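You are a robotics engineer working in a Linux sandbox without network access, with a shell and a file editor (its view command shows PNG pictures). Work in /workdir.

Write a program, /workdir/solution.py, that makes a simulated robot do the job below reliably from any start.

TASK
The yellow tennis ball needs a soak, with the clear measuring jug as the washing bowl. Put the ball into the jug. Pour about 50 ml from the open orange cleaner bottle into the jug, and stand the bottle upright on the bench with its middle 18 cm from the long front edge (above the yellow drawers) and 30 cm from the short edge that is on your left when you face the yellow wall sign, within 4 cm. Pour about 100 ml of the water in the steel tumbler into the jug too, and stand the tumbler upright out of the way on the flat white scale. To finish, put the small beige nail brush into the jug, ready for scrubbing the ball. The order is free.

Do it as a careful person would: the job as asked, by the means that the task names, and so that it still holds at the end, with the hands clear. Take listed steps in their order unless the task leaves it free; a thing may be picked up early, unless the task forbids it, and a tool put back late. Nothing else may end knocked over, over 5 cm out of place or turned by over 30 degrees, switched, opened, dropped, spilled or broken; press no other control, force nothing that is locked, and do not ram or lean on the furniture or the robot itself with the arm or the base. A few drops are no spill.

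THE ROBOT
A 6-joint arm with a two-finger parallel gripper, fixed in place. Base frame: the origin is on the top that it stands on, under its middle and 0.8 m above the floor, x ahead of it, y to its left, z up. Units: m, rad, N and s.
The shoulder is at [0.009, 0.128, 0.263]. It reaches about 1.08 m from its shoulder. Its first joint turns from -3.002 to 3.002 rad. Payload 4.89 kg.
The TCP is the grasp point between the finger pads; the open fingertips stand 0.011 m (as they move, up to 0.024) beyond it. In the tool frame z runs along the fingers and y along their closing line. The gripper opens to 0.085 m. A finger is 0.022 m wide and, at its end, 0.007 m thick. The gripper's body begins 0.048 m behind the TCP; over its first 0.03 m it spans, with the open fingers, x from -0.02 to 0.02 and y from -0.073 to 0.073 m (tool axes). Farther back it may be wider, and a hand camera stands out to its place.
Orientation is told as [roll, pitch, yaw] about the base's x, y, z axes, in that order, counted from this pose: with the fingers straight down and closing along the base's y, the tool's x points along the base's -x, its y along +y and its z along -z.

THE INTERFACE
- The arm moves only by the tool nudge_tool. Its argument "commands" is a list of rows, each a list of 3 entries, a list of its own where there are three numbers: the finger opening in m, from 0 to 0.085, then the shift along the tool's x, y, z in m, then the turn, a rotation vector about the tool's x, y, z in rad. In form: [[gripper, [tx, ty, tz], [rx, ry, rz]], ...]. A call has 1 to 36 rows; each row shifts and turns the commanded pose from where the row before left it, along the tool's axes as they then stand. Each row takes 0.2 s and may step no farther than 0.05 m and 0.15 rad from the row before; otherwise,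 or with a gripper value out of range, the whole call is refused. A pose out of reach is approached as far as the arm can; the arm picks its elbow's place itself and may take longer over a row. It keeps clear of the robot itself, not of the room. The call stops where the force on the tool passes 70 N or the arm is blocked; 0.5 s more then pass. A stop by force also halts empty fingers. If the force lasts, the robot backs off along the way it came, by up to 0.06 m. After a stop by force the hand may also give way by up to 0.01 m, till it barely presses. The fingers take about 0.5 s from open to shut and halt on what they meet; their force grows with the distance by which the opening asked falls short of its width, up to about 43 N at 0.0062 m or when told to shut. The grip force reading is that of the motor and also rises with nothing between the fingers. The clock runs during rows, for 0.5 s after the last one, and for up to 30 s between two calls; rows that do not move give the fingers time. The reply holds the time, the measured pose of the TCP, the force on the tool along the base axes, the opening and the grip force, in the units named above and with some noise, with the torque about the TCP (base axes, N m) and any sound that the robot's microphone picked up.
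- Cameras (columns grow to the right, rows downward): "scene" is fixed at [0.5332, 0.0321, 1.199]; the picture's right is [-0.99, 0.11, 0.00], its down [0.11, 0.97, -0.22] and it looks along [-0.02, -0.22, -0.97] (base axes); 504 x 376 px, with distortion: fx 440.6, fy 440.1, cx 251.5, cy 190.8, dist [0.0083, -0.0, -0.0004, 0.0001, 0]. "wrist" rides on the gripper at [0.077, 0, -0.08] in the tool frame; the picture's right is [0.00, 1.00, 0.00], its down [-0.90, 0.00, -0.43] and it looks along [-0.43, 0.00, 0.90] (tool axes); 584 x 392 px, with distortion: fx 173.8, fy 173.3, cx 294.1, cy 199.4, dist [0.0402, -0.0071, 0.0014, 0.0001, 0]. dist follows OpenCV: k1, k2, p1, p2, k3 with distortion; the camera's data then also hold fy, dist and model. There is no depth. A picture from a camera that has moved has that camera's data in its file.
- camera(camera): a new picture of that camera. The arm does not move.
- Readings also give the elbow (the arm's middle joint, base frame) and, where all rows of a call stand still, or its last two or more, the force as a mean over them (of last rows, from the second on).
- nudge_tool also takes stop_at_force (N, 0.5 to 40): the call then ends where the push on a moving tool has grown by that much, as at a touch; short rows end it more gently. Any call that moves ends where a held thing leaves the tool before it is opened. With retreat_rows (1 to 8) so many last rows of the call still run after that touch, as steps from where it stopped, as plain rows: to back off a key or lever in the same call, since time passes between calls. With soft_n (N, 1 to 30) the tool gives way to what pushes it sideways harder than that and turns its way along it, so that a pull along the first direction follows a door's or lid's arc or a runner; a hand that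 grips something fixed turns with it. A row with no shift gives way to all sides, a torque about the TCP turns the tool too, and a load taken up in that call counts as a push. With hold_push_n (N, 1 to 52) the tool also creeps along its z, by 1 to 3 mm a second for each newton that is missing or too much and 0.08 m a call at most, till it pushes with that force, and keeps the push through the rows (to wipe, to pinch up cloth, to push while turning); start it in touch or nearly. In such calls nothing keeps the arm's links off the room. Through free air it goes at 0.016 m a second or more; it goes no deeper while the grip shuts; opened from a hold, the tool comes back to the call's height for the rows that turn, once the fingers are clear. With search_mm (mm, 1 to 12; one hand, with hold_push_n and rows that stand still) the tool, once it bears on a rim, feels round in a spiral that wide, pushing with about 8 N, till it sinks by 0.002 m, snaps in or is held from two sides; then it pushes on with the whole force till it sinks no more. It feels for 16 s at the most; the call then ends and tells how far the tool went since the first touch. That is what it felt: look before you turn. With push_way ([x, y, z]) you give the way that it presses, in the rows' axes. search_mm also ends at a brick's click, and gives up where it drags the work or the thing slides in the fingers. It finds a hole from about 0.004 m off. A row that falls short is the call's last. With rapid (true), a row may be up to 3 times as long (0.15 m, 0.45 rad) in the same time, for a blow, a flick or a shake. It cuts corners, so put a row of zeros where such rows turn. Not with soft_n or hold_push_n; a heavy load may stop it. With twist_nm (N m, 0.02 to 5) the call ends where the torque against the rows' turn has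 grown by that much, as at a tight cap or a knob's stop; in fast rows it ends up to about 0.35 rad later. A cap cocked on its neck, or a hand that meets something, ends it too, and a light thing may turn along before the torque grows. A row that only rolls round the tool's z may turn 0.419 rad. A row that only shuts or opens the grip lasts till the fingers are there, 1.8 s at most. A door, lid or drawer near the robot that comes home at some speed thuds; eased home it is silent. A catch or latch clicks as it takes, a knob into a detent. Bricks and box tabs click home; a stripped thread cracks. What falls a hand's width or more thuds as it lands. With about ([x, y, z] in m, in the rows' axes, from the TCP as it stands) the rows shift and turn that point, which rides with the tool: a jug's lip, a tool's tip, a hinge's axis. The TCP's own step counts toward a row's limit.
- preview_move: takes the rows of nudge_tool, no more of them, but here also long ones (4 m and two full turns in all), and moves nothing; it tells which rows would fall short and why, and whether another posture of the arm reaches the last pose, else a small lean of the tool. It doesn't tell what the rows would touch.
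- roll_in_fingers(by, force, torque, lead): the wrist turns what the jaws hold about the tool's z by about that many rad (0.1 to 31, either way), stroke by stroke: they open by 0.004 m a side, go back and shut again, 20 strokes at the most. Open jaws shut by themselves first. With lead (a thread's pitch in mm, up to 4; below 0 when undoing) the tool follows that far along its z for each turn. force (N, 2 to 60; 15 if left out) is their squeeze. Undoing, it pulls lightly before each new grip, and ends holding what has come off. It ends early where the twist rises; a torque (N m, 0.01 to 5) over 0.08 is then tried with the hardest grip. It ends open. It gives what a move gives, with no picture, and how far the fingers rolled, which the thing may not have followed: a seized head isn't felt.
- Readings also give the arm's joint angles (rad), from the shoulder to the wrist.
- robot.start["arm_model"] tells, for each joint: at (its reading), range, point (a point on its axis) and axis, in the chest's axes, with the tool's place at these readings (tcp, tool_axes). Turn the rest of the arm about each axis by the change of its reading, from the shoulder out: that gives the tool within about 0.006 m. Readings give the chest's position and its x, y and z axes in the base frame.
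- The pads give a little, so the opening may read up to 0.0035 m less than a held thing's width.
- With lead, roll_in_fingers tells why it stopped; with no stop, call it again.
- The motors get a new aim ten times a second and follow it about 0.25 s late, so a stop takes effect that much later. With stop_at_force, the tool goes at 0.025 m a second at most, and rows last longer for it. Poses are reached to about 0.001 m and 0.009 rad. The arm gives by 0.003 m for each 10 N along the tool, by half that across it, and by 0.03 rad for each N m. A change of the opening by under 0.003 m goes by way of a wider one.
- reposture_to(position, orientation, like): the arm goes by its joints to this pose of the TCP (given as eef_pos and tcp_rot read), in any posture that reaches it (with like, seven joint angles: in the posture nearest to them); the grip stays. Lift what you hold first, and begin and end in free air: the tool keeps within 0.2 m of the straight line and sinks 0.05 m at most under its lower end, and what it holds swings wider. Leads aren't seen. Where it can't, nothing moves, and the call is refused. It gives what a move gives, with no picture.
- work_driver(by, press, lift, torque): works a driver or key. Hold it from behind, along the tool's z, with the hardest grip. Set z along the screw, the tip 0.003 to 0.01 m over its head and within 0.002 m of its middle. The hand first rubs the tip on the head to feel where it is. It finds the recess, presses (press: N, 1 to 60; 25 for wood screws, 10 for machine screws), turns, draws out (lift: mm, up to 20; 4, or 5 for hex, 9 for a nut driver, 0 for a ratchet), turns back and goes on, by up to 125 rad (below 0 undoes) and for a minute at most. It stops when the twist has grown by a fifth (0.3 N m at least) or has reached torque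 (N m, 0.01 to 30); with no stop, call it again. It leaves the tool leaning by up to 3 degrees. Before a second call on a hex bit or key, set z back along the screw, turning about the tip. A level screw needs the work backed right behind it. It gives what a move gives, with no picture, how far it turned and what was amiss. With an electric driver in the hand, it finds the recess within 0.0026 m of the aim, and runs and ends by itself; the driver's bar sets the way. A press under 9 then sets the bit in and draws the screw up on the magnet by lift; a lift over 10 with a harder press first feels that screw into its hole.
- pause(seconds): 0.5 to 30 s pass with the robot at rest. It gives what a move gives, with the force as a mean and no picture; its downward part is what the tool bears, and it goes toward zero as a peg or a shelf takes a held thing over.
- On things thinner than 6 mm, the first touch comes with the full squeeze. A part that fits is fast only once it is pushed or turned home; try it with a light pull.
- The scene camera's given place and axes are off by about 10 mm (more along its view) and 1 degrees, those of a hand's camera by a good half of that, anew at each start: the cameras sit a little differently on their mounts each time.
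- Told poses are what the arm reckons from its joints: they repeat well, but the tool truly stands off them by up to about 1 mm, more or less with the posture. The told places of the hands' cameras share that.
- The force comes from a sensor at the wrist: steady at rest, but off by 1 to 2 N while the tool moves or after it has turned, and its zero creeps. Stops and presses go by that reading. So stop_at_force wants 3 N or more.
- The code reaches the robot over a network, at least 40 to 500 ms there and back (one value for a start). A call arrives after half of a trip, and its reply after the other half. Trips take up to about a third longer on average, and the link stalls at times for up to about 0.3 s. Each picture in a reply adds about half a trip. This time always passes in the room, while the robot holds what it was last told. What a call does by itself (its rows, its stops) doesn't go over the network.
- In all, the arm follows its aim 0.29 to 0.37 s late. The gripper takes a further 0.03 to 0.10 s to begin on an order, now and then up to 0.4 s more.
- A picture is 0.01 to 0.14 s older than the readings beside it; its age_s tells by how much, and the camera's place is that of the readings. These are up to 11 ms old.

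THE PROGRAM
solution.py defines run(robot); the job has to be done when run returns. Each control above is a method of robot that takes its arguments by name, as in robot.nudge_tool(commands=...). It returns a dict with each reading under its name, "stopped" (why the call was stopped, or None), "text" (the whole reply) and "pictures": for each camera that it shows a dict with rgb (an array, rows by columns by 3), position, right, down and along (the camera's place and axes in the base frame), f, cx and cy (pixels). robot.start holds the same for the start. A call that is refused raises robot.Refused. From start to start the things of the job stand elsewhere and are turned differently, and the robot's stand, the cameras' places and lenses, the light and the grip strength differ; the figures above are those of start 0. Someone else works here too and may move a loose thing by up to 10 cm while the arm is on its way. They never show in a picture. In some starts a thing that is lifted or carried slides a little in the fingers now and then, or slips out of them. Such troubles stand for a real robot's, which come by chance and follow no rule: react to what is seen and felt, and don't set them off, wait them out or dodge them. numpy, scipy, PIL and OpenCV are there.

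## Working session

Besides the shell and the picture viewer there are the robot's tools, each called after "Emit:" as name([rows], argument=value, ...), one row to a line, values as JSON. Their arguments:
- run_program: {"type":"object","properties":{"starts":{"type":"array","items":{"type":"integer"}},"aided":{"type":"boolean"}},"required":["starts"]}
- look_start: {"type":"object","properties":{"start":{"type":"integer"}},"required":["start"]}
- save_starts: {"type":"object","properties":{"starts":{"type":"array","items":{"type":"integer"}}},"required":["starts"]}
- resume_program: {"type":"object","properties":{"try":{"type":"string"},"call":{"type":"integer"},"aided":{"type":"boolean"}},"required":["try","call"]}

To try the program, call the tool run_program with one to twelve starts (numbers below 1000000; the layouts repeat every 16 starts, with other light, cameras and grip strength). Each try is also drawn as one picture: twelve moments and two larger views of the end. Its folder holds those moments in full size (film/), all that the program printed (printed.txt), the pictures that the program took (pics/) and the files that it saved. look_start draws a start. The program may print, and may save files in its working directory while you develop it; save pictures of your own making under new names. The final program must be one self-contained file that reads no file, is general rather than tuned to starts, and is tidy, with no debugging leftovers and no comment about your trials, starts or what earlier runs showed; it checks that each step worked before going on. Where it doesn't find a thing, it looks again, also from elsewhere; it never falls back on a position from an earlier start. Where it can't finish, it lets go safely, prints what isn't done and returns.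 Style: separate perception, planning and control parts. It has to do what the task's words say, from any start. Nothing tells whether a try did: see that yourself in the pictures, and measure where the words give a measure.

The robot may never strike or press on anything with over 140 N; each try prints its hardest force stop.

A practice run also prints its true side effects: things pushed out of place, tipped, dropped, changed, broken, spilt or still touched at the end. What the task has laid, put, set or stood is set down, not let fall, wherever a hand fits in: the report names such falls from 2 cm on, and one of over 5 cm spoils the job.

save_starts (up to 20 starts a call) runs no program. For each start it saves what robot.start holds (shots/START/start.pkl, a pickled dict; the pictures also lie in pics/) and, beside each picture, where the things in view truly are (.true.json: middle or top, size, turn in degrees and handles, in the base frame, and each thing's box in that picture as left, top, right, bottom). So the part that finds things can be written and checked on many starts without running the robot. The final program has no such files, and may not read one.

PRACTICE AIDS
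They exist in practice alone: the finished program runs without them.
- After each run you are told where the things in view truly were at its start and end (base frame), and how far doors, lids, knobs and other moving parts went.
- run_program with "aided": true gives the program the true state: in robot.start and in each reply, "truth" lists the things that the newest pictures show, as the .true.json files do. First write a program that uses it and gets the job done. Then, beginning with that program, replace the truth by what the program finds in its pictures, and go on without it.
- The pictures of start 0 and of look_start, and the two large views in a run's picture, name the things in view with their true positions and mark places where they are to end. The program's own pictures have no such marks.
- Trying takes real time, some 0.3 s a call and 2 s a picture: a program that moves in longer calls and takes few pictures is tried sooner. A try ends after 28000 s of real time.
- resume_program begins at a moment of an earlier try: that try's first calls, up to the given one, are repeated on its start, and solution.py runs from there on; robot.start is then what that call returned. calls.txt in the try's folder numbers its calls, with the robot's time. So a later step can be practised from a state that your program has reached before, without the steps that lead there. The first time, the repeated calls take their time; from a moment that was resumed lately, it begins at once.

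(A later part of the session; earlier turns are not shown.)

View /workdir/tmp/a.png

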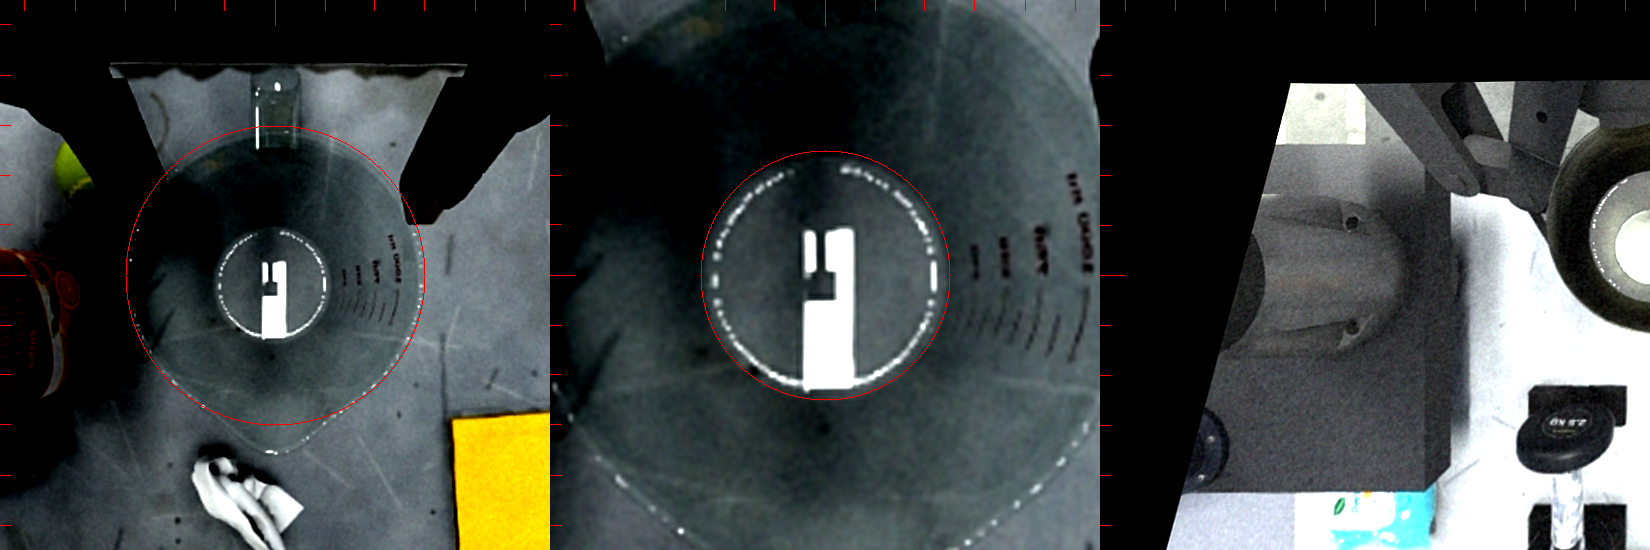

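View /workdir/tmp/b.png

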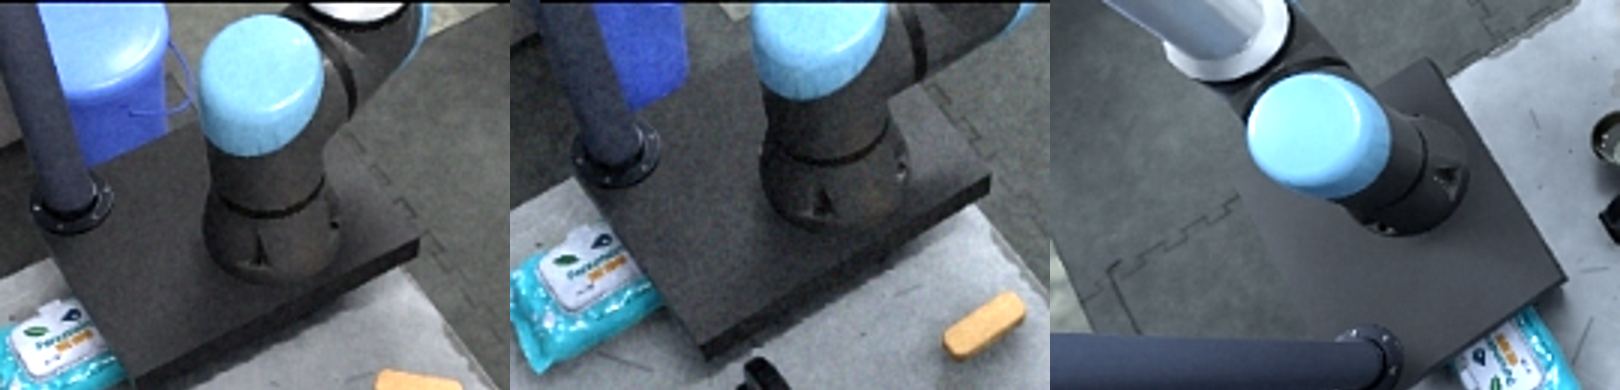

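```bash
cd /workdir; ls; ls dev tmp runs; cat dev/base.py; cat dev/kin.py; cat dev/cam.py
```

```text
dev
pics
runs
shots
solution.py
start0
tmp
dev:
base.py
cam.py
e1.py
e2.py
e3.py
e4.py
e5.py
e6.py
e7.py
e8.py
e9.py
kin.py
mont.py
plot.py
sheet.py

runs:
002_start1
003_start0
004_start0
004_start16
005_start0
006_start0
007_start0
008_start0
009_start0
010_start0
011_start0
011_start10
011_start11
011_start16
011_start2
011_start32
012_start10

tmp:
a.png
b.png
fix0.npy
p.py
scenes0.png
scenes1.png
scenes2.png
scenes3.png
tab.py
import math, pickle, time
import numpy as np
from scipy.spatial.transform import Rotation as Rot
R0=np.diag([-1.,1,-1])
def rpy2R(r): return Rot.from_euler('xyz',r).as_matrix()@R0
def R2rpy(R): return Rot.from_matrix(R@R0).as_euler('xyz')
def rv(v): return Rot.from_rotvec(v).as_matrix()
def logR(R): return Rot.from_matrix(R).as_rotvec()
def tool(az,lean,spin=0):
    """fingers lean from straight down toward azimuth az; spin=0: camera on the lower/back side, spin=pi: camera on the upper side"""
    return rv([0,0,az])@rv([0,-lean,0])@R0@rv([0,0,spin])
class Arm:
    def __init__(s,robot):
        s.r=robot; s.g=min(0.085,robot.start['gripper_width']); s.take(robot.start); s.log=[]
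    def take(s,r):
        s.last=r; s.p=np.array(r['eef_pos']); s.R=rpy2R(r['tcp_rot']); return r
    def rows(s,poses,g):
        rows=[]; p,R=s.p,s.R
        for p2,R2 in poses:
            rows.append([g,(R.T@(p2-p)).tolist(),logR(R.T@R2).tolist()]); p,R=p2,R2
        return rows
    def go(s,p,R=None,g=None,v=0.04,w=0.12,hold=0,**kw):
        p=np.array(p,float); R=s.R if R is None else R
        if g is not None: s.g=g
        d=logR(s.R.T@R); n=max(1,math.ceil(max(np.linalg.norm(p-s.p)/v,np.linalg.norm(d)/w)))
        poses=[(s.p+(p-s.p)*i/n,s.R@rv(d*i/n)) for i in range(1,n+1)]+[(p,R)]*hold
        rows=s.rows(poses,s.g)
        for i in range(0,len(rows),36):
            s.take(s.r.nudge_tool(commands=rows[i:i+36],**kw))
            if s.last['stopped']: print('STOP',s.last['stopped']); break
        return s.last
    def shot(s,cam='wrist',tag=''):
        r=s.r.camera(camera=cam); s.log.append((tag,cam,r)); return r
    def dump(s,name='log.pkl'): pickle.dump(s.log,open(name,'wb'))
    def show(s,tag):
        r=s.last; print(tag,'t',r['time'],'p',r['eef_pos'],'F',r.get('mean force',r['wrist_force']),'M',r['moment'],'w',r['gripper_width'],r['grip_force'],'q5-7',r['joint angles'][4:],[l for l in r['text'].split('\n') if l.split(':')[0] not in r or 'sound' in l or 'hear' in l])
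    def true(s,name,cam='wrist',tag='true'):
        t=[t for t in s.shot(cam,tag=tag)['truth'] if name in t['name']]
        return t[0] if t else None
def ori(az,lean): return tool(math.radians(az),math.radians(lean),math.pi)
class Arm2(Arm):
    def __init__(s,robot): super().__init__(robot); s.az=180.; s.lean=0.
    def to(s,p,az=None,lean=None,g=None,v=0.04,w=6,hold=0,about=np.zeros(3),**kw):
        az=s.az if az is None else az; lean=s.lean if lean is None else lean; p=np.array(p,float)
        if g is not None: s.g=g
        p0=s.p+s.R@about
        n=max(1,math.ceil(max(np.linalg.norm(p-p0)/v,math.hypot(az-s.az,lean-s.lean)/w)))
        poses=[]
        for i in list(range(1,n+1))+[n]*hold:
            R=ori(s.az+(az-s.az)*i/n,s.lean+(lean-s.lean)*i/n); poses.append((p0+(p-p0)*i/n-R@about,R))
        s.az,s.lean=az,lean
        for i in range(0,len(poses),36):
            s.take(s.r.nudge_tool(commands=s.rows(poses[i:i+36],s.g),**kw))
            if s.last['stopped']: ('as much as' in s.last['stopped'] or print('STOP',s.last['stopped'][:70])); break
        return s.last
class Kin:
    def __init__(s,start):
        m=start['arm_model']; P=np.array(m['point'])+np.array(start['chest position']); A=np.array(m['axis'])
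        n=A[1]; flat=lambda v: np.linalg.norm(v-n*(v@n))
        s.base=P[0]; s.l1=flat(P[3]-P[1]); s.l2=flat(P[4]-P[3]); s.d4=(P[5]-P[0])@n
        s.d5=abs((P[6]-P[5])@A[5]); s.d6=(np.array(m['tcp'])+np.array(start['chest position'])-P[5])@A[6]
    def ik(s,p,R,branch=1):
        tz=R[:,2]; W=np.array(p)-s.d6*tz-s.base; rho=np.hypot(W[0],W[1])
        q1=np.arctan2(W[1],W[0])-np.arcsin(min(1,s.d4/rho))
        u=np.array([np.cos(q1),np.sin(q1),0]); n=np.array([-u[1],u[0],0])
        q6=branch*np.arccos(np.clip(n@tz,-1,1)); b=-(tz-n*np.cos(q6))/np.sin(q6)
        phi=np.arctan2(b@u,b[2]); a=np.cos(phi)*u-np.sin(phi)*np.array([0,0,1.])
        W1=W-s.d5*a; r,z=W1@u,W1[2]; c=(r*r+z*z-s.l1**2-s.l2**2)/(2*s.l1*s.l2)
        if c>1: return None
        q4=np.arccos(c); q2=np.arctan2(r,z)-np.arctan2(s.l2*np.sin(q4),s.l1+s.l2*c)
        q7=np.arctan2(R[:,0]@np.cross(tz,-a),R[:,0]@-a)
        return np.array([q1,q2,0,q4,q2+q4-phi,q6,q7])
import cv2
from scipy.optimize import least_squares
class View:
    def __init__(s,pic,fix=None):
        s.rgb=np.asarray(pic['rgb']); s.p0=np.array(pic['position'],float)
        A=np.array([pic['right'],pic['down'],pic['along']],float).T; u,_,vt=np.linalg.svd(A); s.A0=u@vt
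        s.f=np.array([pic['f'],pic.get('fy',pic['f'])]); s.c=np.array([pic['cx'],pic['cy']]); s.dist=np.array(pic.get('dist',np.zeros(5)),float)
        s.set(np.zeros(6) if fix is None else fix)
    def set(s,fix):
        s.p=s.p0+s.A0@fix[:3]; s.A=s.A0@rv(fix[3:6]); return s
    def project(s,P):
        q=(np.asarray(P,float)-s.p)@s.A; z=np.maximum(q[...,2],1e-3); x,y=q[...,0]/z,q[...,1]/z
        r2=np.minimum(x*x+y*y,6); k1,k2,p1,p2,k3=s.dist; k=1+r2*(k1+r2*(k2+r2*k3))
        return np.stack([x*k+2*p1*x*y+p2*(r2+2*x*x),y*k+p1*(r2+2*y*y)+2*p2*x*y],-1)*s.f+s.c
    def norm(s,uv):
        t=(np.asarray(uv,float)-s.c)/s.f; x,y=t[...,0].copy(),t[...,1].copy(); k1,k2,p1,p2,k3=s.dist
        for _ in range(8):
            r2=x*x+y*y; k=1+r2*(k1+r2*(k2+r2*k3))
            x,y=(t[...,0]-2*p1*x*y-p2*(r2+2*x*x))/k,(t[...,1]-p1*(r2+2*y*y)-2*p2*x*y)/k
        return np.stack([x,y,np.ones_like(x)],-1)
    def rays(s,uv):
        d=s.norm(uv)@s.A.T; return d/np.linalg.norm(d,axis=-1,keepdims=True)
    def hit(s,uv,z=0.):
        d=s.rays(uv); return s.p+d*((z-s.p[2])/d[...,2])[...,None]
    def sample(s,P,img=None):
        uv=s.project(P).astype(np.float32)
        return cv2.remap(s.rgb if img is None else img,uv[...,0],uv[...,1],cv2.INTER_CUBIC)
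def loadlog(f,fix=None,cam='wrist'):
    out={}
    for tag,c,r in pickle.load(open(f,'rb')):
        if c==cam: out.setdefault(tag,[]).append(r['pictures'][c])
    return out
def avg(pics):
    p=dict(pics[0]); p['rgb']=np.mean([q['rgb'] for q in pics],0).astype(np.float32); return p
```

```bash
cd /workdir; cat tmp/tab.py; python3 tmp/tab.py; cat dev/sheet.py; cat dev/e9.py; ls shots/0 shots/0/*
```

```text
import json,pickle,numpy as np
for i in range(16):
    t=json.load(open(f'shots/{i}/pics/000_scene.true.json'))['things']
    t2=json.load(open(f'shots/{i}/pics/000_wrist.true.json'))['things']
    d={o['name']:o for o in t2+t}
    s=pickle.load(open(f'shots/{i}/start.pkl','rb'))
    b=d['cleaning bench top']
    a=np.radians(b['yaw']-90); R=np.array([[np.cos(a),-np.sin(a)],[np.sin(a),np.cos(a)]]); c=np.array(b['top'][:2])
    f=lambda p: np.round(R.T@(np.array(p[:2])-c),3)
    print(i,'eef',s['eef_pos'],s['tcp_rot'],'benchyaw',b['yaw']-90,'top',b['top'],b['size'],'base',f([0,0]),'cam',f(s['pictures']['scene']['position']),s['pictures']['scene']['position'][2],s['pictures']['scene']['f'],s['pictures']['wrist']['f'],'q',s['joint angles'])
    for n,o in d.items():
        if 'bench top' in n: continue
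        if 'size' not in o: print('     ',o); continue
        p=o.get('centre',o.get('top'))
        print('    ',o['name'][:14].ljust(14),f(p),p[2],o['size'],(o['yaw']-b['yaw']+90+180)%360-180, 'r=%.2f'%np.hypot(*p[:2]))
0 eef [0.5159, 0.3259, 0.4589] [0.002, 0.002, 0.0] benchyaw 0.0 top [0.58, -0.24, 0.0] [0.72, 1.36] base [-0.58  0.24] cam [-0.047  0.272] 1.199 440.6 173.8 q [0.379, 0.124, 0.0, 1.405, 1.529, 1.569, 0.379]
     tennis ball    [0.068 0.269] 0.033 [0.066, 0.066, 0.066] 97.0 r=0.65
     measuring jug  [0.19  0.205] 0.073 [0.173, 0.12, 0.145] 90.0 r=0.77
     cleaner bottle [0.02 0.16] 0.124 [0.1, 0.062, 0.248] 90.0 r=0.61
     steel tumbler  [-0.205  0.262] 0.053 [0.072, 0.07, 0.106] -170.0 r=0.38
     kitchen scale  [-0.18  -0.278] 0.018 [0.146, 0.14] -180.0 r=0.65
     nail brush     [-0.075  0.157] 0.017 [0.095, 0.036, 0.034] 105.0 r=0.51
1 eef [0.4866, -0.0097, 0.3991] [0.0, 0.002, 0.0] benchyaw 45.0 top [0.58, 0.24, 0.0] [0.72, 1.36] base [-0.58  0.24] cam [-0.046  0.106] 1.2103 383.3 173.8 q [-0.34, -0.201, 0.0, 1.869, 1.667, 1.573, -0.342]
     tennis ball    [0.066 0.305] 0.033 [0.066, 0.066, 0.066] 100.0 r=0.65
     measuring jug  [0.19  0.205] 0.073 [0.173, 0.12, 0.145] 90.0 r=0.77
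     cleaner bottle [0.016 0.175] 0.124 [0.1, 0.062, 0.248] 57.0 r=0.60
     steel tumbler  [-0.252  0.248] 0.053 [0.072, 0.07, 0.106] 140.0 r=0.33
     kitchen scale  [-0.18  -0.277] 0.018 [0.146, 0.14] -180.0 r=0.65
     nail brush     [-0.044  0.334] 0.017 [0.095, 0.036, 0.034] 34.0 r=0.54
     short two and  [-0.3  -0.02] 0.059 [0.108, 0.181, 0.108] -180.0 r=0.38
     short five kil [-0.059 -0.02 ] 0.073 [0.132, 0.199, 0.132] -180.0 r=0.58
      {'name': 'kitchen scale tare button', 'centre': [0.537, -0.049, 0.019], 'handles': [[0.537, -0.049, 0.021]], 'moves': 'slides', 'axis': [0.0, 0.0, -1.0], 'now': -0.0, 'shut_open': [0.0, 0.002], 'box': [141, 188, 147, 195]}
     kitchen scale  [-0.18 -0.26] 0.009 [0.17, 0.22, 0.018] -180.0 r=0.64
      {'name': 'spray bottle trigger', 'centre': [0.851, 0.167, 0.225], 'handles': [[0.846, 0.172, 0.22]], 'moves': 'turns', 'axis': [-0.71, -0.71, 0.0], 'pivot': [0.854, 0.164, 0.248], 'now': -0.0, 'shut_open': [0.0, 20.0], 'box': [159, 328, 167, 334]}
2 eef [0.5413, -0.3128, 0.4] [0.0, 0.0, 0.0] benchyaw 0.0 top [0.53, -0.24, 0.0] [0.72, 1.36] base [-0.53  0.24] cam [0.158 0.206] 1.5235 503.0 173.8 q [-0.812, 0.161, 0.0, 1.513, 1.674, 1.571, -0.813]
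     tennis ball    [0.046 0.281] 0.033 [0.066, 0.066, 0.066] -76.0 r=0.58
     measuring jug  [0.19  0.205] 0.073 [0.173, 0.12, 0.145] 90.0 r=0.72
     cleaner bottle [0.014 0.174] 0.124 [0.1, 0.062, 0.248] 35.0 r=0.55
     steel tumbler  [-0.159  0.256] 0.053 [0.072, 0.07, 0.106] -174.0 r=0.37
     kitchen scale  [-0.18  -0.278] 0.018 [0.146, 0.14] -180.0 r=0.63
     nail brush     [-0.108  0.142] 0.017 [0.095, 0.036, 0.034] 20.0 r=0.43
      {'name': 'spray bottle trigger', 'centre': [0.67, -0.483, 0.225], 'handles': [[0.67, -0.476, 0.22]], 'moves': 'turns', 'axis': [-1.0, 0.0, 0.0], 'pivot': [0.67, -0.487, 0.248], 'now': -0.0, 'shut_open': [0.0, 20.0]}
     short five kil [-0.06 -0.02] 0.073 [0.132, 0.199, 0.132] -180.0 r=0.54
     surface spray  [ 0.14 -0.28] 0.135 [0.111, 0.058, 0.27] -90.0 r=0.85
      {'name': 'sponge', 'centre': [0.7, -0.38, 0.016], 'corners': [[0.651, -0.401, 0.003], [0.739, -0.417, 0.003], [0.749, -0.358, 0.017], [0.661, -0.342, 0.029]], 'top_z': 0.032, 'box': [115, 185, 151, 223]}
      {'name': 'drawn wet wipe', 'centre': [0.693, -0.226, 0.013], 'corners': [[0.656, -0.202, 0.017], [0.708, -0.276, 0.002], [0.747, -0.239, 0.0], [0.677, -0.186, 0.023]], 'top_z': 0.034, 'own_corners': [[0.71, -0.233, 0.0], [0.684, -0.197, 0.001], [0.708, -0.276, 0.002], [0.747, -0.239, 0.0]], 'lies_open': 0.19, 'box': [163, 214, 197, 238]}
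3 eef [0.4817, -0.3464, 0.466] [-0.002, 0.0, 0.0] benchyaw 0.0 top [0.58, -0.24, 0.0] [0.72, 1.36] base [-0.58  0.24] cam [0.09  0.193] 1.17 350.2 173.8 q [-0.935, 0.087, 0.0, 1.428, 1.517, 1.571, -0.935]
     tennis ball    [-0.056  0.27 ] 0.033 [0.066, 0.066, 0.066] -57.0 r=0.52
     measuring jug  [0.188 0.207] 0.073 [0.173, 0.12, 0.145] -94.0 r=0.77
     cleaner bottle [0.031 0.169] 0.124 [0.1, 0.062, 0.248] 12.0 r=0.62
     steel tumbler  [-0.298  0.294] 0.053 [0.072, 0.07, 0.106] 116.0 r=0.29
     kitchen scale  [-0.18  -0.278] 0.018 [0.146, 0.14] -180.0 r=0.65
     nail brush     [-0.103  0.137] 0.017 [0.095, 0.036, 0.034] 6.0 r=0.49
      {'name': 'spray bottle trigger', 'centre': [0.72, -0.483, 0.225], 'handles': [[0.72, -0.476, 0.22]], 'moves': 'turns', 'axis': [-1.0, 0.0, 0.0], 'pivot': [0.72, -0.487, 0.248], 'now': -0.0, 'shut_open': [0.0, 20.0]}
     short five kil [-0.06 -0.02] 0.073 [0.132, 0.199, 0.132] -180.0 r=0.58
4 eef [0.4444, -0.2478, 0.4441] [-0.002, 0.0, 0.0] benchyaw 0.0 top [0.58, -0.24, 0.0] [0.72, 1.36] base [-0.58  0.24] cam [-0.015  0.113] 1.2214 378.3 173.8 q [-0.871, -0.129, 0.0, 1.696, 1.567, 1.571, -0.871]
     tennis ball    [0.011 0.315] 0.033 [0.066, 0.066, 0.066] 47.0 r=0.60
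     measuring jug  [0.19  0.205] 0.073 [0.173, 0.12, 0.145] 90.0 r=0.77
     cleaner bottle [0.013 0.172] 0.124 [0.1, 0.062, 0.248] 17.0 r=0.60
     steel tumbler  [-0.104  0.162] 0.053 [0.072, 0.07, 0.106] 102.0 r=0.48
     kitchen scale  [-0.18  -0.278] 0.018 [0.146, 0.14] -180.0 r=0.65
     nail brush     [-0.311  0.306] 0.017 [0.095, 0.036, 0.034] -52.0 r=0.28
     short five kil [-0.06 -0.02] 0.073 [0.132, 0.199, 0.132] -180.0 r=0.58
     short two and  [-0.3  -0.02] 0.059 [0.108, 0.181, 0.108] -180.0 r=0.38
5 eef [0.5068, 0.3194, 0.4715] [0.0, 0.0, 0.0] benchyaw 0.0 top [0.58, -0.24, 0.0] [0.72, 1.36] base [-0.58  0.24] cam [ 0.283 -0.131] 1.1553 401.3 173.8 q [0.375, 0.098, 0.0, 1.403, 1.501, 1.571, 0.374]
     tennis ball    [0.232 0.344] 0.033 [0.066, 0.066, 0.066] -92.0 r=0.82
     measuring jug  [0.19  0.205] 0.073 [0.173, 0.12, 0.145] 90.0 r=0.77
     cleaner bottle [0.003 0.171] 0.124 [0.1, 0.062, 0.248] 118.0 r=0.59
     steel tumbler  [-0.151  0.276] 0.053 [0.072, 0.07, 0.106] 85.0 r=0.43
     kitchen scale  [-0.18  -0.278] 0.018 [0.146, 0.14] -180.0 r=0.65
     nail brush     [-0.304  0.291] 0.017 [0.095, 0.036, 0.034] 47.0 r=0.28
6 eef [0.4249, -0.3873, 0.3811] [0.0, 0.0, 0.0] benchyaw 0.0 top [0.58, -0.24, 0.0] [0.72, 1.36] base [-0.58  0.24] cam [0.108 0.124] 1.2202 390.1 173.8 q [-1.07, 0.066, 0.0, 1.669, 1.735, 1.571, -1.068]
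     tennis ball    [0.019 0.313] 0.033 [0.066, 0.066, 0.066] -124.0 r=0.60
     measuring jug  [0.19  0.205] 0.073 [0.173, 0.12, 0.145] 90.0 r=0.77
     cleaner bottle [0.008 0.187] 0.124 [0.1, 0.062, 0.248] -149.0 r=0.59
     steel tumbler  [-0.122  0.169] 0.053 [0.072, 0.07, 0.106] 80.0 r=0.46
     kitchen scale  [-0.18  -0.278] 0.018 [0.146, 0.14] -180.0 r=0.65
     nail brush     [-0.147  0.353] 0.017 [0.095, 0.036, 0.034] -153.0 r=0.45
     short five kil [-0.06 -0.02] 0.073 [0.132, 0.199, 0.132] -180.0 r=0.58
      {'name': 'spray bottle trigger', 'centre': [0.72, -0.483, 0.225], 'handles': [[0.72, -0.476, 0.22]], 'moves': 'turns', 'axis': [-1.0, 0.0, 0.0], 'pivot': [0.72, -0.487, 0.248], 'now': -0.0, 'shut_open': [0.0, 20.0]}
      {'name': 'kitchen scale tare button', 'centre': [0.345, -0.414, 0.019], 'handles': [[0.345, -0.414, 0.021]], 'moves': 'slides', 'axis': [0.0, 0.0, -1.0], 'now': -0.0, 'shut_open': [0.0, 0.002], 'box': [122, 158, 128, 163]}
     short two and  [-0.3  -0.02] 0.059 [0.108, 0.181, 0.108] -180.0 r=0.38
     kitchen scale  [-0.18 -0.26] 0.009 [0.17, 0.22, 0.018] -180.0 r=0.64
     surface spray  [ 0.14 -0.28] 0.135 [0.111, 0.058, 0.27] -90.0 r=0.89
7 eef [0.4554, 0.2051, 0.3886] [0.0, 0.0, 0.0] benchyaw 0.0 top [0.58, -0.24, 0.0] [0.72, 1.36] base [-0.58  0.24] cam [0.01  0.158] 1.1718 460.1 173.8 q [0.173, -0.15, 0.0, 1.855, 1.705, 1.571, 0.173]
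     tennis ball    [0.038 0.297] 0.033 [0.066, 0.066, 0.066] 105.0 r=0.62
     measuring jug  [0.196 0.204] 0.073 [0.173, 0.12, 0.145] -76.0 r=0.78
     cleaner bottle [0.004 0.157] 0.124 [0.1, 0.062, 0.248] -177.0 r=0.59
     steel tumbler  [-0.25   0.199] 0.053 [0.072, 0.07, 0.106] -42.0 r=0.33
     kitchen scale  [-0.18  -0.278] 0.018 [0.146, 0.14] -180.0 r=0.65
     nail brush     [-0.106  0.194] 0.017 [0.095, 0.036, 0.034] 125.0 r=0.48
8 eef [0.5847, 0.1341, 0.4371] [0.0, 0.0, 0.0] benchyaw 0.0 top [0.53, -0.24, 0.0] [0.72, 1.36] base [-0.53  0.24] cam [ 0.232 -0.126] 1.1292 402.1 173.8 q [0.0, 0.079, 0.0, 1.513, 1.59, 1.571, 0.0]
     tennis ball    [0.014 0.341] 0.033 [0.066, 0.066, 0.066] -47.0 r=0.55
     measuring jug  [0.19  0.205] 0.073 [0.173, 0.12, 0.145] 90.0 r=0.72
     cleaner bottle [0.016 0.149] 0.124 [0.1, 0.062, 0.248] 106.0 r=0.55
     steel tumbler  [-0.088  0.19 ] 0.053 [0.072, 0.07, 0.106] 162.0 r=0.44
     kitchen scale  [-0.18  -0.278] 0.018 [0.146, 0.14] -180.0 r=0.63
     nail brush     [-0.274  0.289] 0.017 [0.095, 0.036, 0.034] -88.0 r=0.26
9 eef [0.3681, -0.3369, 0.4451] [0.0, 0.0, 0.0] benchyaw 0.0 top [0.58, -0.24, 0.0] [0.72, 1.36] base [-0.58  0.24] cam [0.092 0.108] 1.1734 311.9 173.8 q [-1.129, -0.131, 0.0, 1.695, 1.564, 1.571, -1.127]
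     tennis ball    [-0.052  0.341] 0.033 [0.066, 0.066, 0.066] 157.0 r=0.54
     measuring jug  [0.19  0.205] 0.073 [0.173, 0.12, 0.145] 90.0 r=0.77
     cleaner bottle [0.02 0.16] 0.124 [0.1, 0.062, 0.248] 90.0 r=0.61
     steel tumbler  [-0.301  0.291] 0.053 [0.072, 0.07, 0.106] 126.0 r=0.28
     kitchen scale  [-0.18  -0.278] 0.018 [0.146, 0.14] -180.0 r=0.65
     nail brush     [-0.074  0.212] 0.017 [0.095, 0.036, 0.034] -143.0 r=0.51
     short two and  [-0.3  -0.02] 0.059 [0.108, 0.181, 0.108] -180.0 r=0.38
     short five kil [-0.06 -0.02] 0.073 [0.132, 0.199, 0.132] -180.0 r=0.58
      {'name': 'kitchen scale tare button', 'centre': [0.345, -0.414, 0.019], 'handles': [[0.345, -0.414, 0.021]], 'moves': 'slides', 'axis': [0.0, 0.0, -1.0], 'now': -0.0, 'shut_open': [0.0, 0.002]}
      {'name': 'spray bottle trigger', 'centre': [0.72, -0.483, 0.225], 'handles': [[0.72, -0.476, 0.22]], 'moves': 'turns', 'axis': [-1.0, 0.0, 0.0], 'pivot': [0.72, -0.487, 0.248], 'now': -0.0, 'shut_open': [0.0, 20.0]}
10 eef [0.3925, -0.3686, 0.4826] [0.002, 0.0, 0.002] benchyaw 0.0 top [0.53, -0.24, 0.0] [0.72, 1.36] base [-0.53  0.24] cam [-0.     0.201] 1.2096 449.2 173.8 q [-1.11, -0.028, 0.0, 1.506, 1.475, 1.571, -1.112]
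     tennis ball    [0.071 0.312] 0.033 [0.066, 0.066, 0.066] -172.0 r=0.61
     measuring jug  [0.19  0.205] 0.073 [0.173, 0.12, 0.145] 90.0 r=0.72
     cleaner bottle [0.02 0.16] 0.124 [0.1, 0.062, 0.248] 90.0 r=0.56
     steel tumbler  [-0.186  0.302] 0.053 [0.072, 0.07, 0.106] 74.0 r=0.35
     kitchen scale  [-0.18  -0.278] 0.018 [0.146, 0.14] -180.0 r=0.63
     nail brush     [-0.073  0.142] 0.017 [0.095, 0.036, 0.034] -86.0 r=0.47
      {'name': 'spray bottle trigger', 'centre': [0.67, -0.483, 0.225], 'handles': [[0.67, -0.476, 0.22]], 'moves': 'turns', 'axis': [-1.0, 0.0, 0.0], 'pivot': [0.67, -0.487, 0.248], 'now': -0.0, 'shut_open': [0.0, 20.0], 'box': [240, 22, 247, 31]}
     short five kil [-0.06 -0.02] 0.073 [0.132, 0.199, 0.132] -180.0 r=0.54
11 eef [0.3346, -0.4165, 0.3959] [0.0, 0.0, 0.002] benchyaw 0.0 top [0.58, -0.24, 0.0] [0.72, 1.36] base [-0.58  0.24] cam [0.088 0.159] 1.193 304.2 173.8 q [-1.26, -0.019, 0.0, 1.719, 1.7, 1.571, -1.262]
     tennis ball    [0.202 0.35 ] 0.033 [0.066, 0.066, 0.066] 16.0 r=0.79
     measuring jug  [0.191 0.185] 0.073 [0.173, 0.12, 0.145] 32.0 r=0.77
     cleaner bottle [0.005 0.16 ] 0.124 [0.1, 0.062, 0.248] 104.0 r=0.59
     steel tumbler  [-0.205  0.287] 0.053 [0.072, 0.07, 0.106] 173.0 r=0.38
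     kitchen scale  [-0.18  -0.278] 0.018 [0.146, 0.14] -180.0 r=0.65
     nail brush     [0.021 0.303] 0.017 [0.095, 0.036, 0.034] 174.0 r=0.60
     short two and  [-0.3  -0.02] 0.059 [0.108, 0.181, 0.108] -180.0 r=0.38
      {'name': 'kitchen scale tare button', 'centre': [0.345, -0.414, 0.019], 'handles': [[0.345, -0.414, 0.021]], 'moves': 'slides', 'axis': [0.0, 0.0, -1.0], 'now': -0.0, 'shut_open': [0.0, 0.002]}
     kitchen scale  [-0.18 -0.26] 0.009 [0.17, 0.22, 0.018] -180.0 r=0.64
     short five kil [-0.06 -0.02] 0.073 [0.132, 0.199, 0.132] -180.0 r=0.58
      {'name': 'spray bottle trigger', 'centre': [0.72, -0.483, 0.225], 'handles': [[0.72, -0.476, 0.22]], 'moves': 'turns', 'axis': [-1.0, 0.0, 0.0], 'pivot': [0.72, -0.487, 0.248], 'now': -0.0, 'shut_open': [0.0, 20.0]}
      {'name': 'dial', 'centre': [0.08, -0.53, 0.048], 'moves': 'turns', 'axis': [0.0, 0.0, -1.0], 'pivot': [0.08, -0.53, 0.039], 'now': 0.0, 'shut_open': [0.0, 355.0], 'box': [170, 65, 186, 80]}
12 eef [0.4723, -0.3647, 0.3779] [0.0, 0.0, 0.0] benchyaw 0.0 top [0.58, -0.24, 0.0] [0.72, 1.36] base [-0.58  0.24] cam [0.089 0.055] 1.5217 503.0 173.8 q [-0.97, 0.112, 0.0, 1.627, 1.738, 1.571, -0.97]
     tennis ball    [0.001 0.317] 0.033 [0.066, 0.066, 0.066] 50.0 r=0.59
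     measuring jug  [0.19  0.205] 0.073 [0.173, 0.12, 0.145] 90.0 r=0.77
     cleaner bottle [0.02 0.16] 0.124 [0.1, 0.062, 0.248] 90.0 r=0.61
     steel tumbler  [-0.174  0.225] 0.053 [0.072, 0.07, 0.106] -149.0 r=0.41
     kitchen scale  [-0.18  -0.278] 0.018 [0.146, 0.14] -180.0 r=0.65
     nail brush     [-0.067  0.193] 0.017 [0.095, 0.036, 0.034] -77.0 r=0.52
      {'name': 'spray bottle trigger', 'centre': [0.72, -0.483, 0.225], 'handles': [[0.72, -0.476, 0.22]], 'moves': 'turns', 'axis': [-1.0, 0.0, 0.0], 'pivot': [0.72, -0.487, 0.248], 'now': -0.0, 'shut_open': [0.0, 20.0]}
     short five kil [-0.06 -0.02] 0.073 [0.132, 0.199, 0.132] -180.0 r=0.58
      {'name': 'kitchen scale tare button', 'centre': [0.345, -0.414, 0.019], 'handles': [[0.345, -0.414, 0.021]], 'moves': 'slides', 'axis': [0.0, 0.0, -1.0], 'now': -0.0, 'shut_open': [0.0, 0.002]}
     short two and  [-0.3  -0.02] 0.059 [0.108, 0.181, 0.108] -180.0 r=0.38
     kitchen scale  [-0.18 -0.26] 0.009 [0.17, 0.22, 0.018] -180.0 r=0.64
     surface spray  [ 0.14 -0.28] 0.135 [0.111, 0.058, 0.27] -90.0 r=0.89
13 eef [0.5627, 0.2168, 0.4688] [0.0, 0.0, 0.0] benchyaw 0.0 top [0.58, -0.24, 0.0] [0.72, 1.36] base [-0.58  0.24] cam [-0.251 -0.219] 1.1192 279.0 173.8 q [0.159, 0.093, 0.0, 1.415, 1.508, 1.571, 0.161]
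     tennis ball    [0.02  0.304] 0.033 [0.066, 0.066, 0.066] 138.0 r=0.60
     measuring jug  [0.175 0.194] 0.073 [0.173, 0.12, 0.145] -93.0 r=0.76
     cleaner bottle [0.02 0.16] 0.124 [0.1, 0.062, 0.248] 90.0 r=0.61
     steel tumbler  [-0.282  0.13 ] 0.053 [0.072, 0.07, 0.106] -107.0 r=0.32
     kitchen scale  [-0.18  -0.278] 0.018 [0.146, 0.14] -180.0 r=0.65
     nail brush     [-0.15   0.318] 0.017 [0.095, 0.036, 0.034] 47.0 r=0.44
14 eef [0.5724, -0.1982, 0.403] [0.0, 0.0, -0.001] benchyaw 0.0 top [0.53, -0.24, 0.0] [0.72, 1.36] base [-0.53  0.24] cam [0.109 0.206] 1.4919 503.0 173.8 q [-0.616, 0.101, 0.0, 1.573, 1.674, 1.571, -0.614]
     tennis ball    [0.069 0.054] 0.033 [0.066, 0.066, 0.066] -118.0 r=0.63
     measuring jug  [0.19  0.205] 0.073 [0.173, 0.12, 0.145] 90.0 r=0.72
     cleaner bottle [0.02 0.16] 0.124 [0.1, 0.062, 0.248] 90.0 r=0.56
     steel tumbler  [-0.106  0.167] 0.053 [0.072, 0.07, 0.106] -43.0 r=0.43
     kitchen scale  [-0.18  -0.278] 0.018 [0.146, 0.14] -180.0 r=0.63
     nail brush     [-0.057  0.276] 0.017 [0.095, 0.036, 0.034] -135.0 r=0.47
      {'name': 'spray bottle trigger', 'centre': [0.67, -0.483, 0.225], 'handles': [[0.67, -0.476, 0.22]], 'moves': 'turns', 'axis': [-1.0, 0.0, 0.0], 'pivot': [0.67, -0.487, 0.248], 'now': -0.0, 'shut_open': [0.0, 20.0]}
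     short five kil [-0.06 -0.02] 0.073 [0.132, 0.199, 0.132] -180.0 r=0.54
      {'name': 'drawn wet wipe', 'centre': [0.693, -0.226, 0.013], 'corners': [[0.656, -0.202, 0.017], [0.708, -0.276, 0.002], [0.747, -0.239, 0.0], [0.677, -0.186, 0.023]], 'top_z': 0.034, 'own_corners': [[0.71, -0.233, 0.0], [0.684, -0.197, 0.001], [0.708, -0.276, 0.002], [0.747, -0.239, 0.0]], 'lies_open': 0.19, 'box': [180, 189, 214, 211]}
      {'name': 'sponge', 'centre': [0.7, -0.38, 0.016], 'corners': [[0.651, -0.401, 0.003], [0.739, -0.417, 0.003], [0.749, -0.358, 0.017], [0.661, -0.342, 0.029]], 'top_z': 0.032, 'box': [152, 141, 190, 171]}
15 eef [0.4641, -0.1484, 0.4804] [0.0, 0.0, 0.002] benchyaw 0.0 top [0.53, -0.24, 0.0] [0.72, 1.36] base [-0.53  0.24] cam [0.246 0.18 ] 1.1108 278.2 173.8 q [-0.668, -0.192, 0.0, 1.655, 1.464, 1.571, -0.668]
     tennis ball    [-0.007  0.294] 0.033 [0.066, 0.066, 0.066] -21.0 r=0.53
     measuring jug  [0.19  0.205] 0.073 [0.173, 0.12, 0.145] 90.0 r=0.72
     cleaner bottle [0.029 0.161] 0.124 [0.1, 0.062, 0.248] -125.0 r=0.56
     steel tumbler  [-0.093  0.174] 0.053 [0.072, 0.07, 0.106] 178.0 r=0.44
     kitchen scale  [-0.18  -0.278] 0.018 [0.146, 0.14] -180.0 r=0.63
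     nail brush     [-0.287  0.217] 0.017 [0.095, 0.036, 0.034] -114.0 r=0.24
     short five kil [-0.06 -0.02] 0.073 [0.132, 0.199, 0.132] -180.0 r=0.54
import sys,pickle,numpy as np,cv2
from PIL import Image
def sheet(run,tags,cols=3,scale=1.0,crop=None,gain=1.0,out='/workdir/tmp/a.png'):
    L=pickle.load(open(f'/workdir/runs/{run}/log.pkl','rb')); ims=[]
    for t in tags:
        cam='scene' if t.startswith('S:') else 'wrist'; t=t.replace('S:','')
        P=[r['pictures'][c]['rgb'] for tag,c,r in L if tag==t and c==cam]
        im=np.clip(np.mean(P,0)*gain,0,255).astype(np.uint8)
        if crop and cam=='wrist': im=im[crop[1]:crop[3],crop[0]:crop[2]]
        im=cv2.resize(im,None,fx=scale,fy=scale,interpolation=cv2.INTER_CUBIC); cv2.putText(im,t,(4,14),0,0.5,(255,255,0)); ims.append(im)
    h=max(i.shape[0] for i in ims); w=max(i.shape[1] for i in ims)
    W=np.zeros((h*((len(ims)+cols-1)//cols),w*cols,3),np.uint8)
    for k,i in enumerate(ims): W[(k//cols)*h:(k//cols)*h+i.shape[0],(k%cols)*w:(k%cols)*w+i.shape[1]]=i
    Image.fromarray(W).save(out)
def run(robot):
    a=Arm2(robot); d=math.radians; H=0.148; L=58
    tr={t['name']:t for t in robot.start['truth']}; bx=tr['cleaner bottle']['centre'][0]; dx=bx-0.6
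    T=np.array([bx,-0.074,H]); R=ori(270,L)
    a.to([a.p[0],a.p[1],0.45]); a.to([bx,0.2,0.42],270,20)
    a.to(T-R[:,2]*0.15,270,L); a.to(T,v=0.01,stop_at_force=6); a.to(T,g=0,hold=4); a.shot(tag='grip'); a.show('grip')
    a.to(T+[0,0,0.17],v=0.015); a.shot(tag='lift')
    lip=R.T@(np.array([bx,-0.096,0.233])-T); AZ=290
    J=np.array([0.77+dx,-0.05,0]); 
    def tilt(th,z,**k): return a.to(J+[0,0,z],AZ,L-th,about=lip,**k)
    def see(tag):
        r=a.shot(tag=tag); r['t']=a.last['time']; r['R']=a.R; r['p']=a.p; return [t['tilt'] for t in r['truth'] if 'cleaner' in t['name']]
    tilt(0,0.41,v=0.02,w=3); tilt(40,0.37,v=0.02,w=2); tilt(60,0.29,v=0.02,w=2); o=see('t60'); tilt(75,0.24,v=0.01,w=1); o+=see('t75'); tilt(85,0.21,v=0.01,w=1); o+=see('t85')
    for th in (88,91,94,96,98):
        tilt(th,0.2,v=0.01,w=0.5); o+=see('u%d'%th)
    for k in range(6):
        a.take(robot.pause(seconds=0.5)); o+=see('h%d'%k)
    for th in (94,90,86,82,78):
        tilt(th,0.2+max(0,88-th)*0.003,v=0.01,w=1); o+=see('d%d'%th)
    for k in range(3):
        a.take(robot.pause(seconds=0.5)); o+=see('e%d'%k)
    print(o)
    tilt(60,0.29,v=0.02,w=3); see('b60'); tilt(40,0.37,v=0.02,w=3); tilt(0,0.41,v=0.02,w=3); print(see('b0'))
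    off=R.T@(np.array([bx,-0.08,0])-T)
    a.to([0.55+dx,-0.05,0.2],250,about=off,v=0.025,w=3); S=np.array([0.4+dx,-0.518,0.018]); a.to(S+[0,0,0.18],about=off,v=0.025); a.to(S+[0,0,0.02],about=off,v=0.02)
    a.to(S-[0,0,0.01],about=off,v=0.002,stop_at_force=3); p=a.p.copy(); a.to(p,g=0.085,hold=4); a.to(p-a.R[:,2]*0.14,v=0.02,hold=3); a.shot(tag='w1')
    a.dump()
shots/0/start.pkl

shots/0:
pics
start.pkl

shots/0/pics:
000_scene.json
000_scene.png
000_scene.true.json
000_wrist.json
000_wrist.png
000_wrist.true.json
```

```bash
cd /workdir; python3 -c "
from PIL import Image
import numpy as np
ims=[np.array(Image.open(f'shots/{i}/pics/000_wrist.png').convert('RGB')) for i in (1,2,5,8,11,13)]
Image.fromarray(np.vstack([np.hstack(ims[:3]),np.hstack(ims[3:])])).save('tmp/a.png')"
```

```text
(no output)
```

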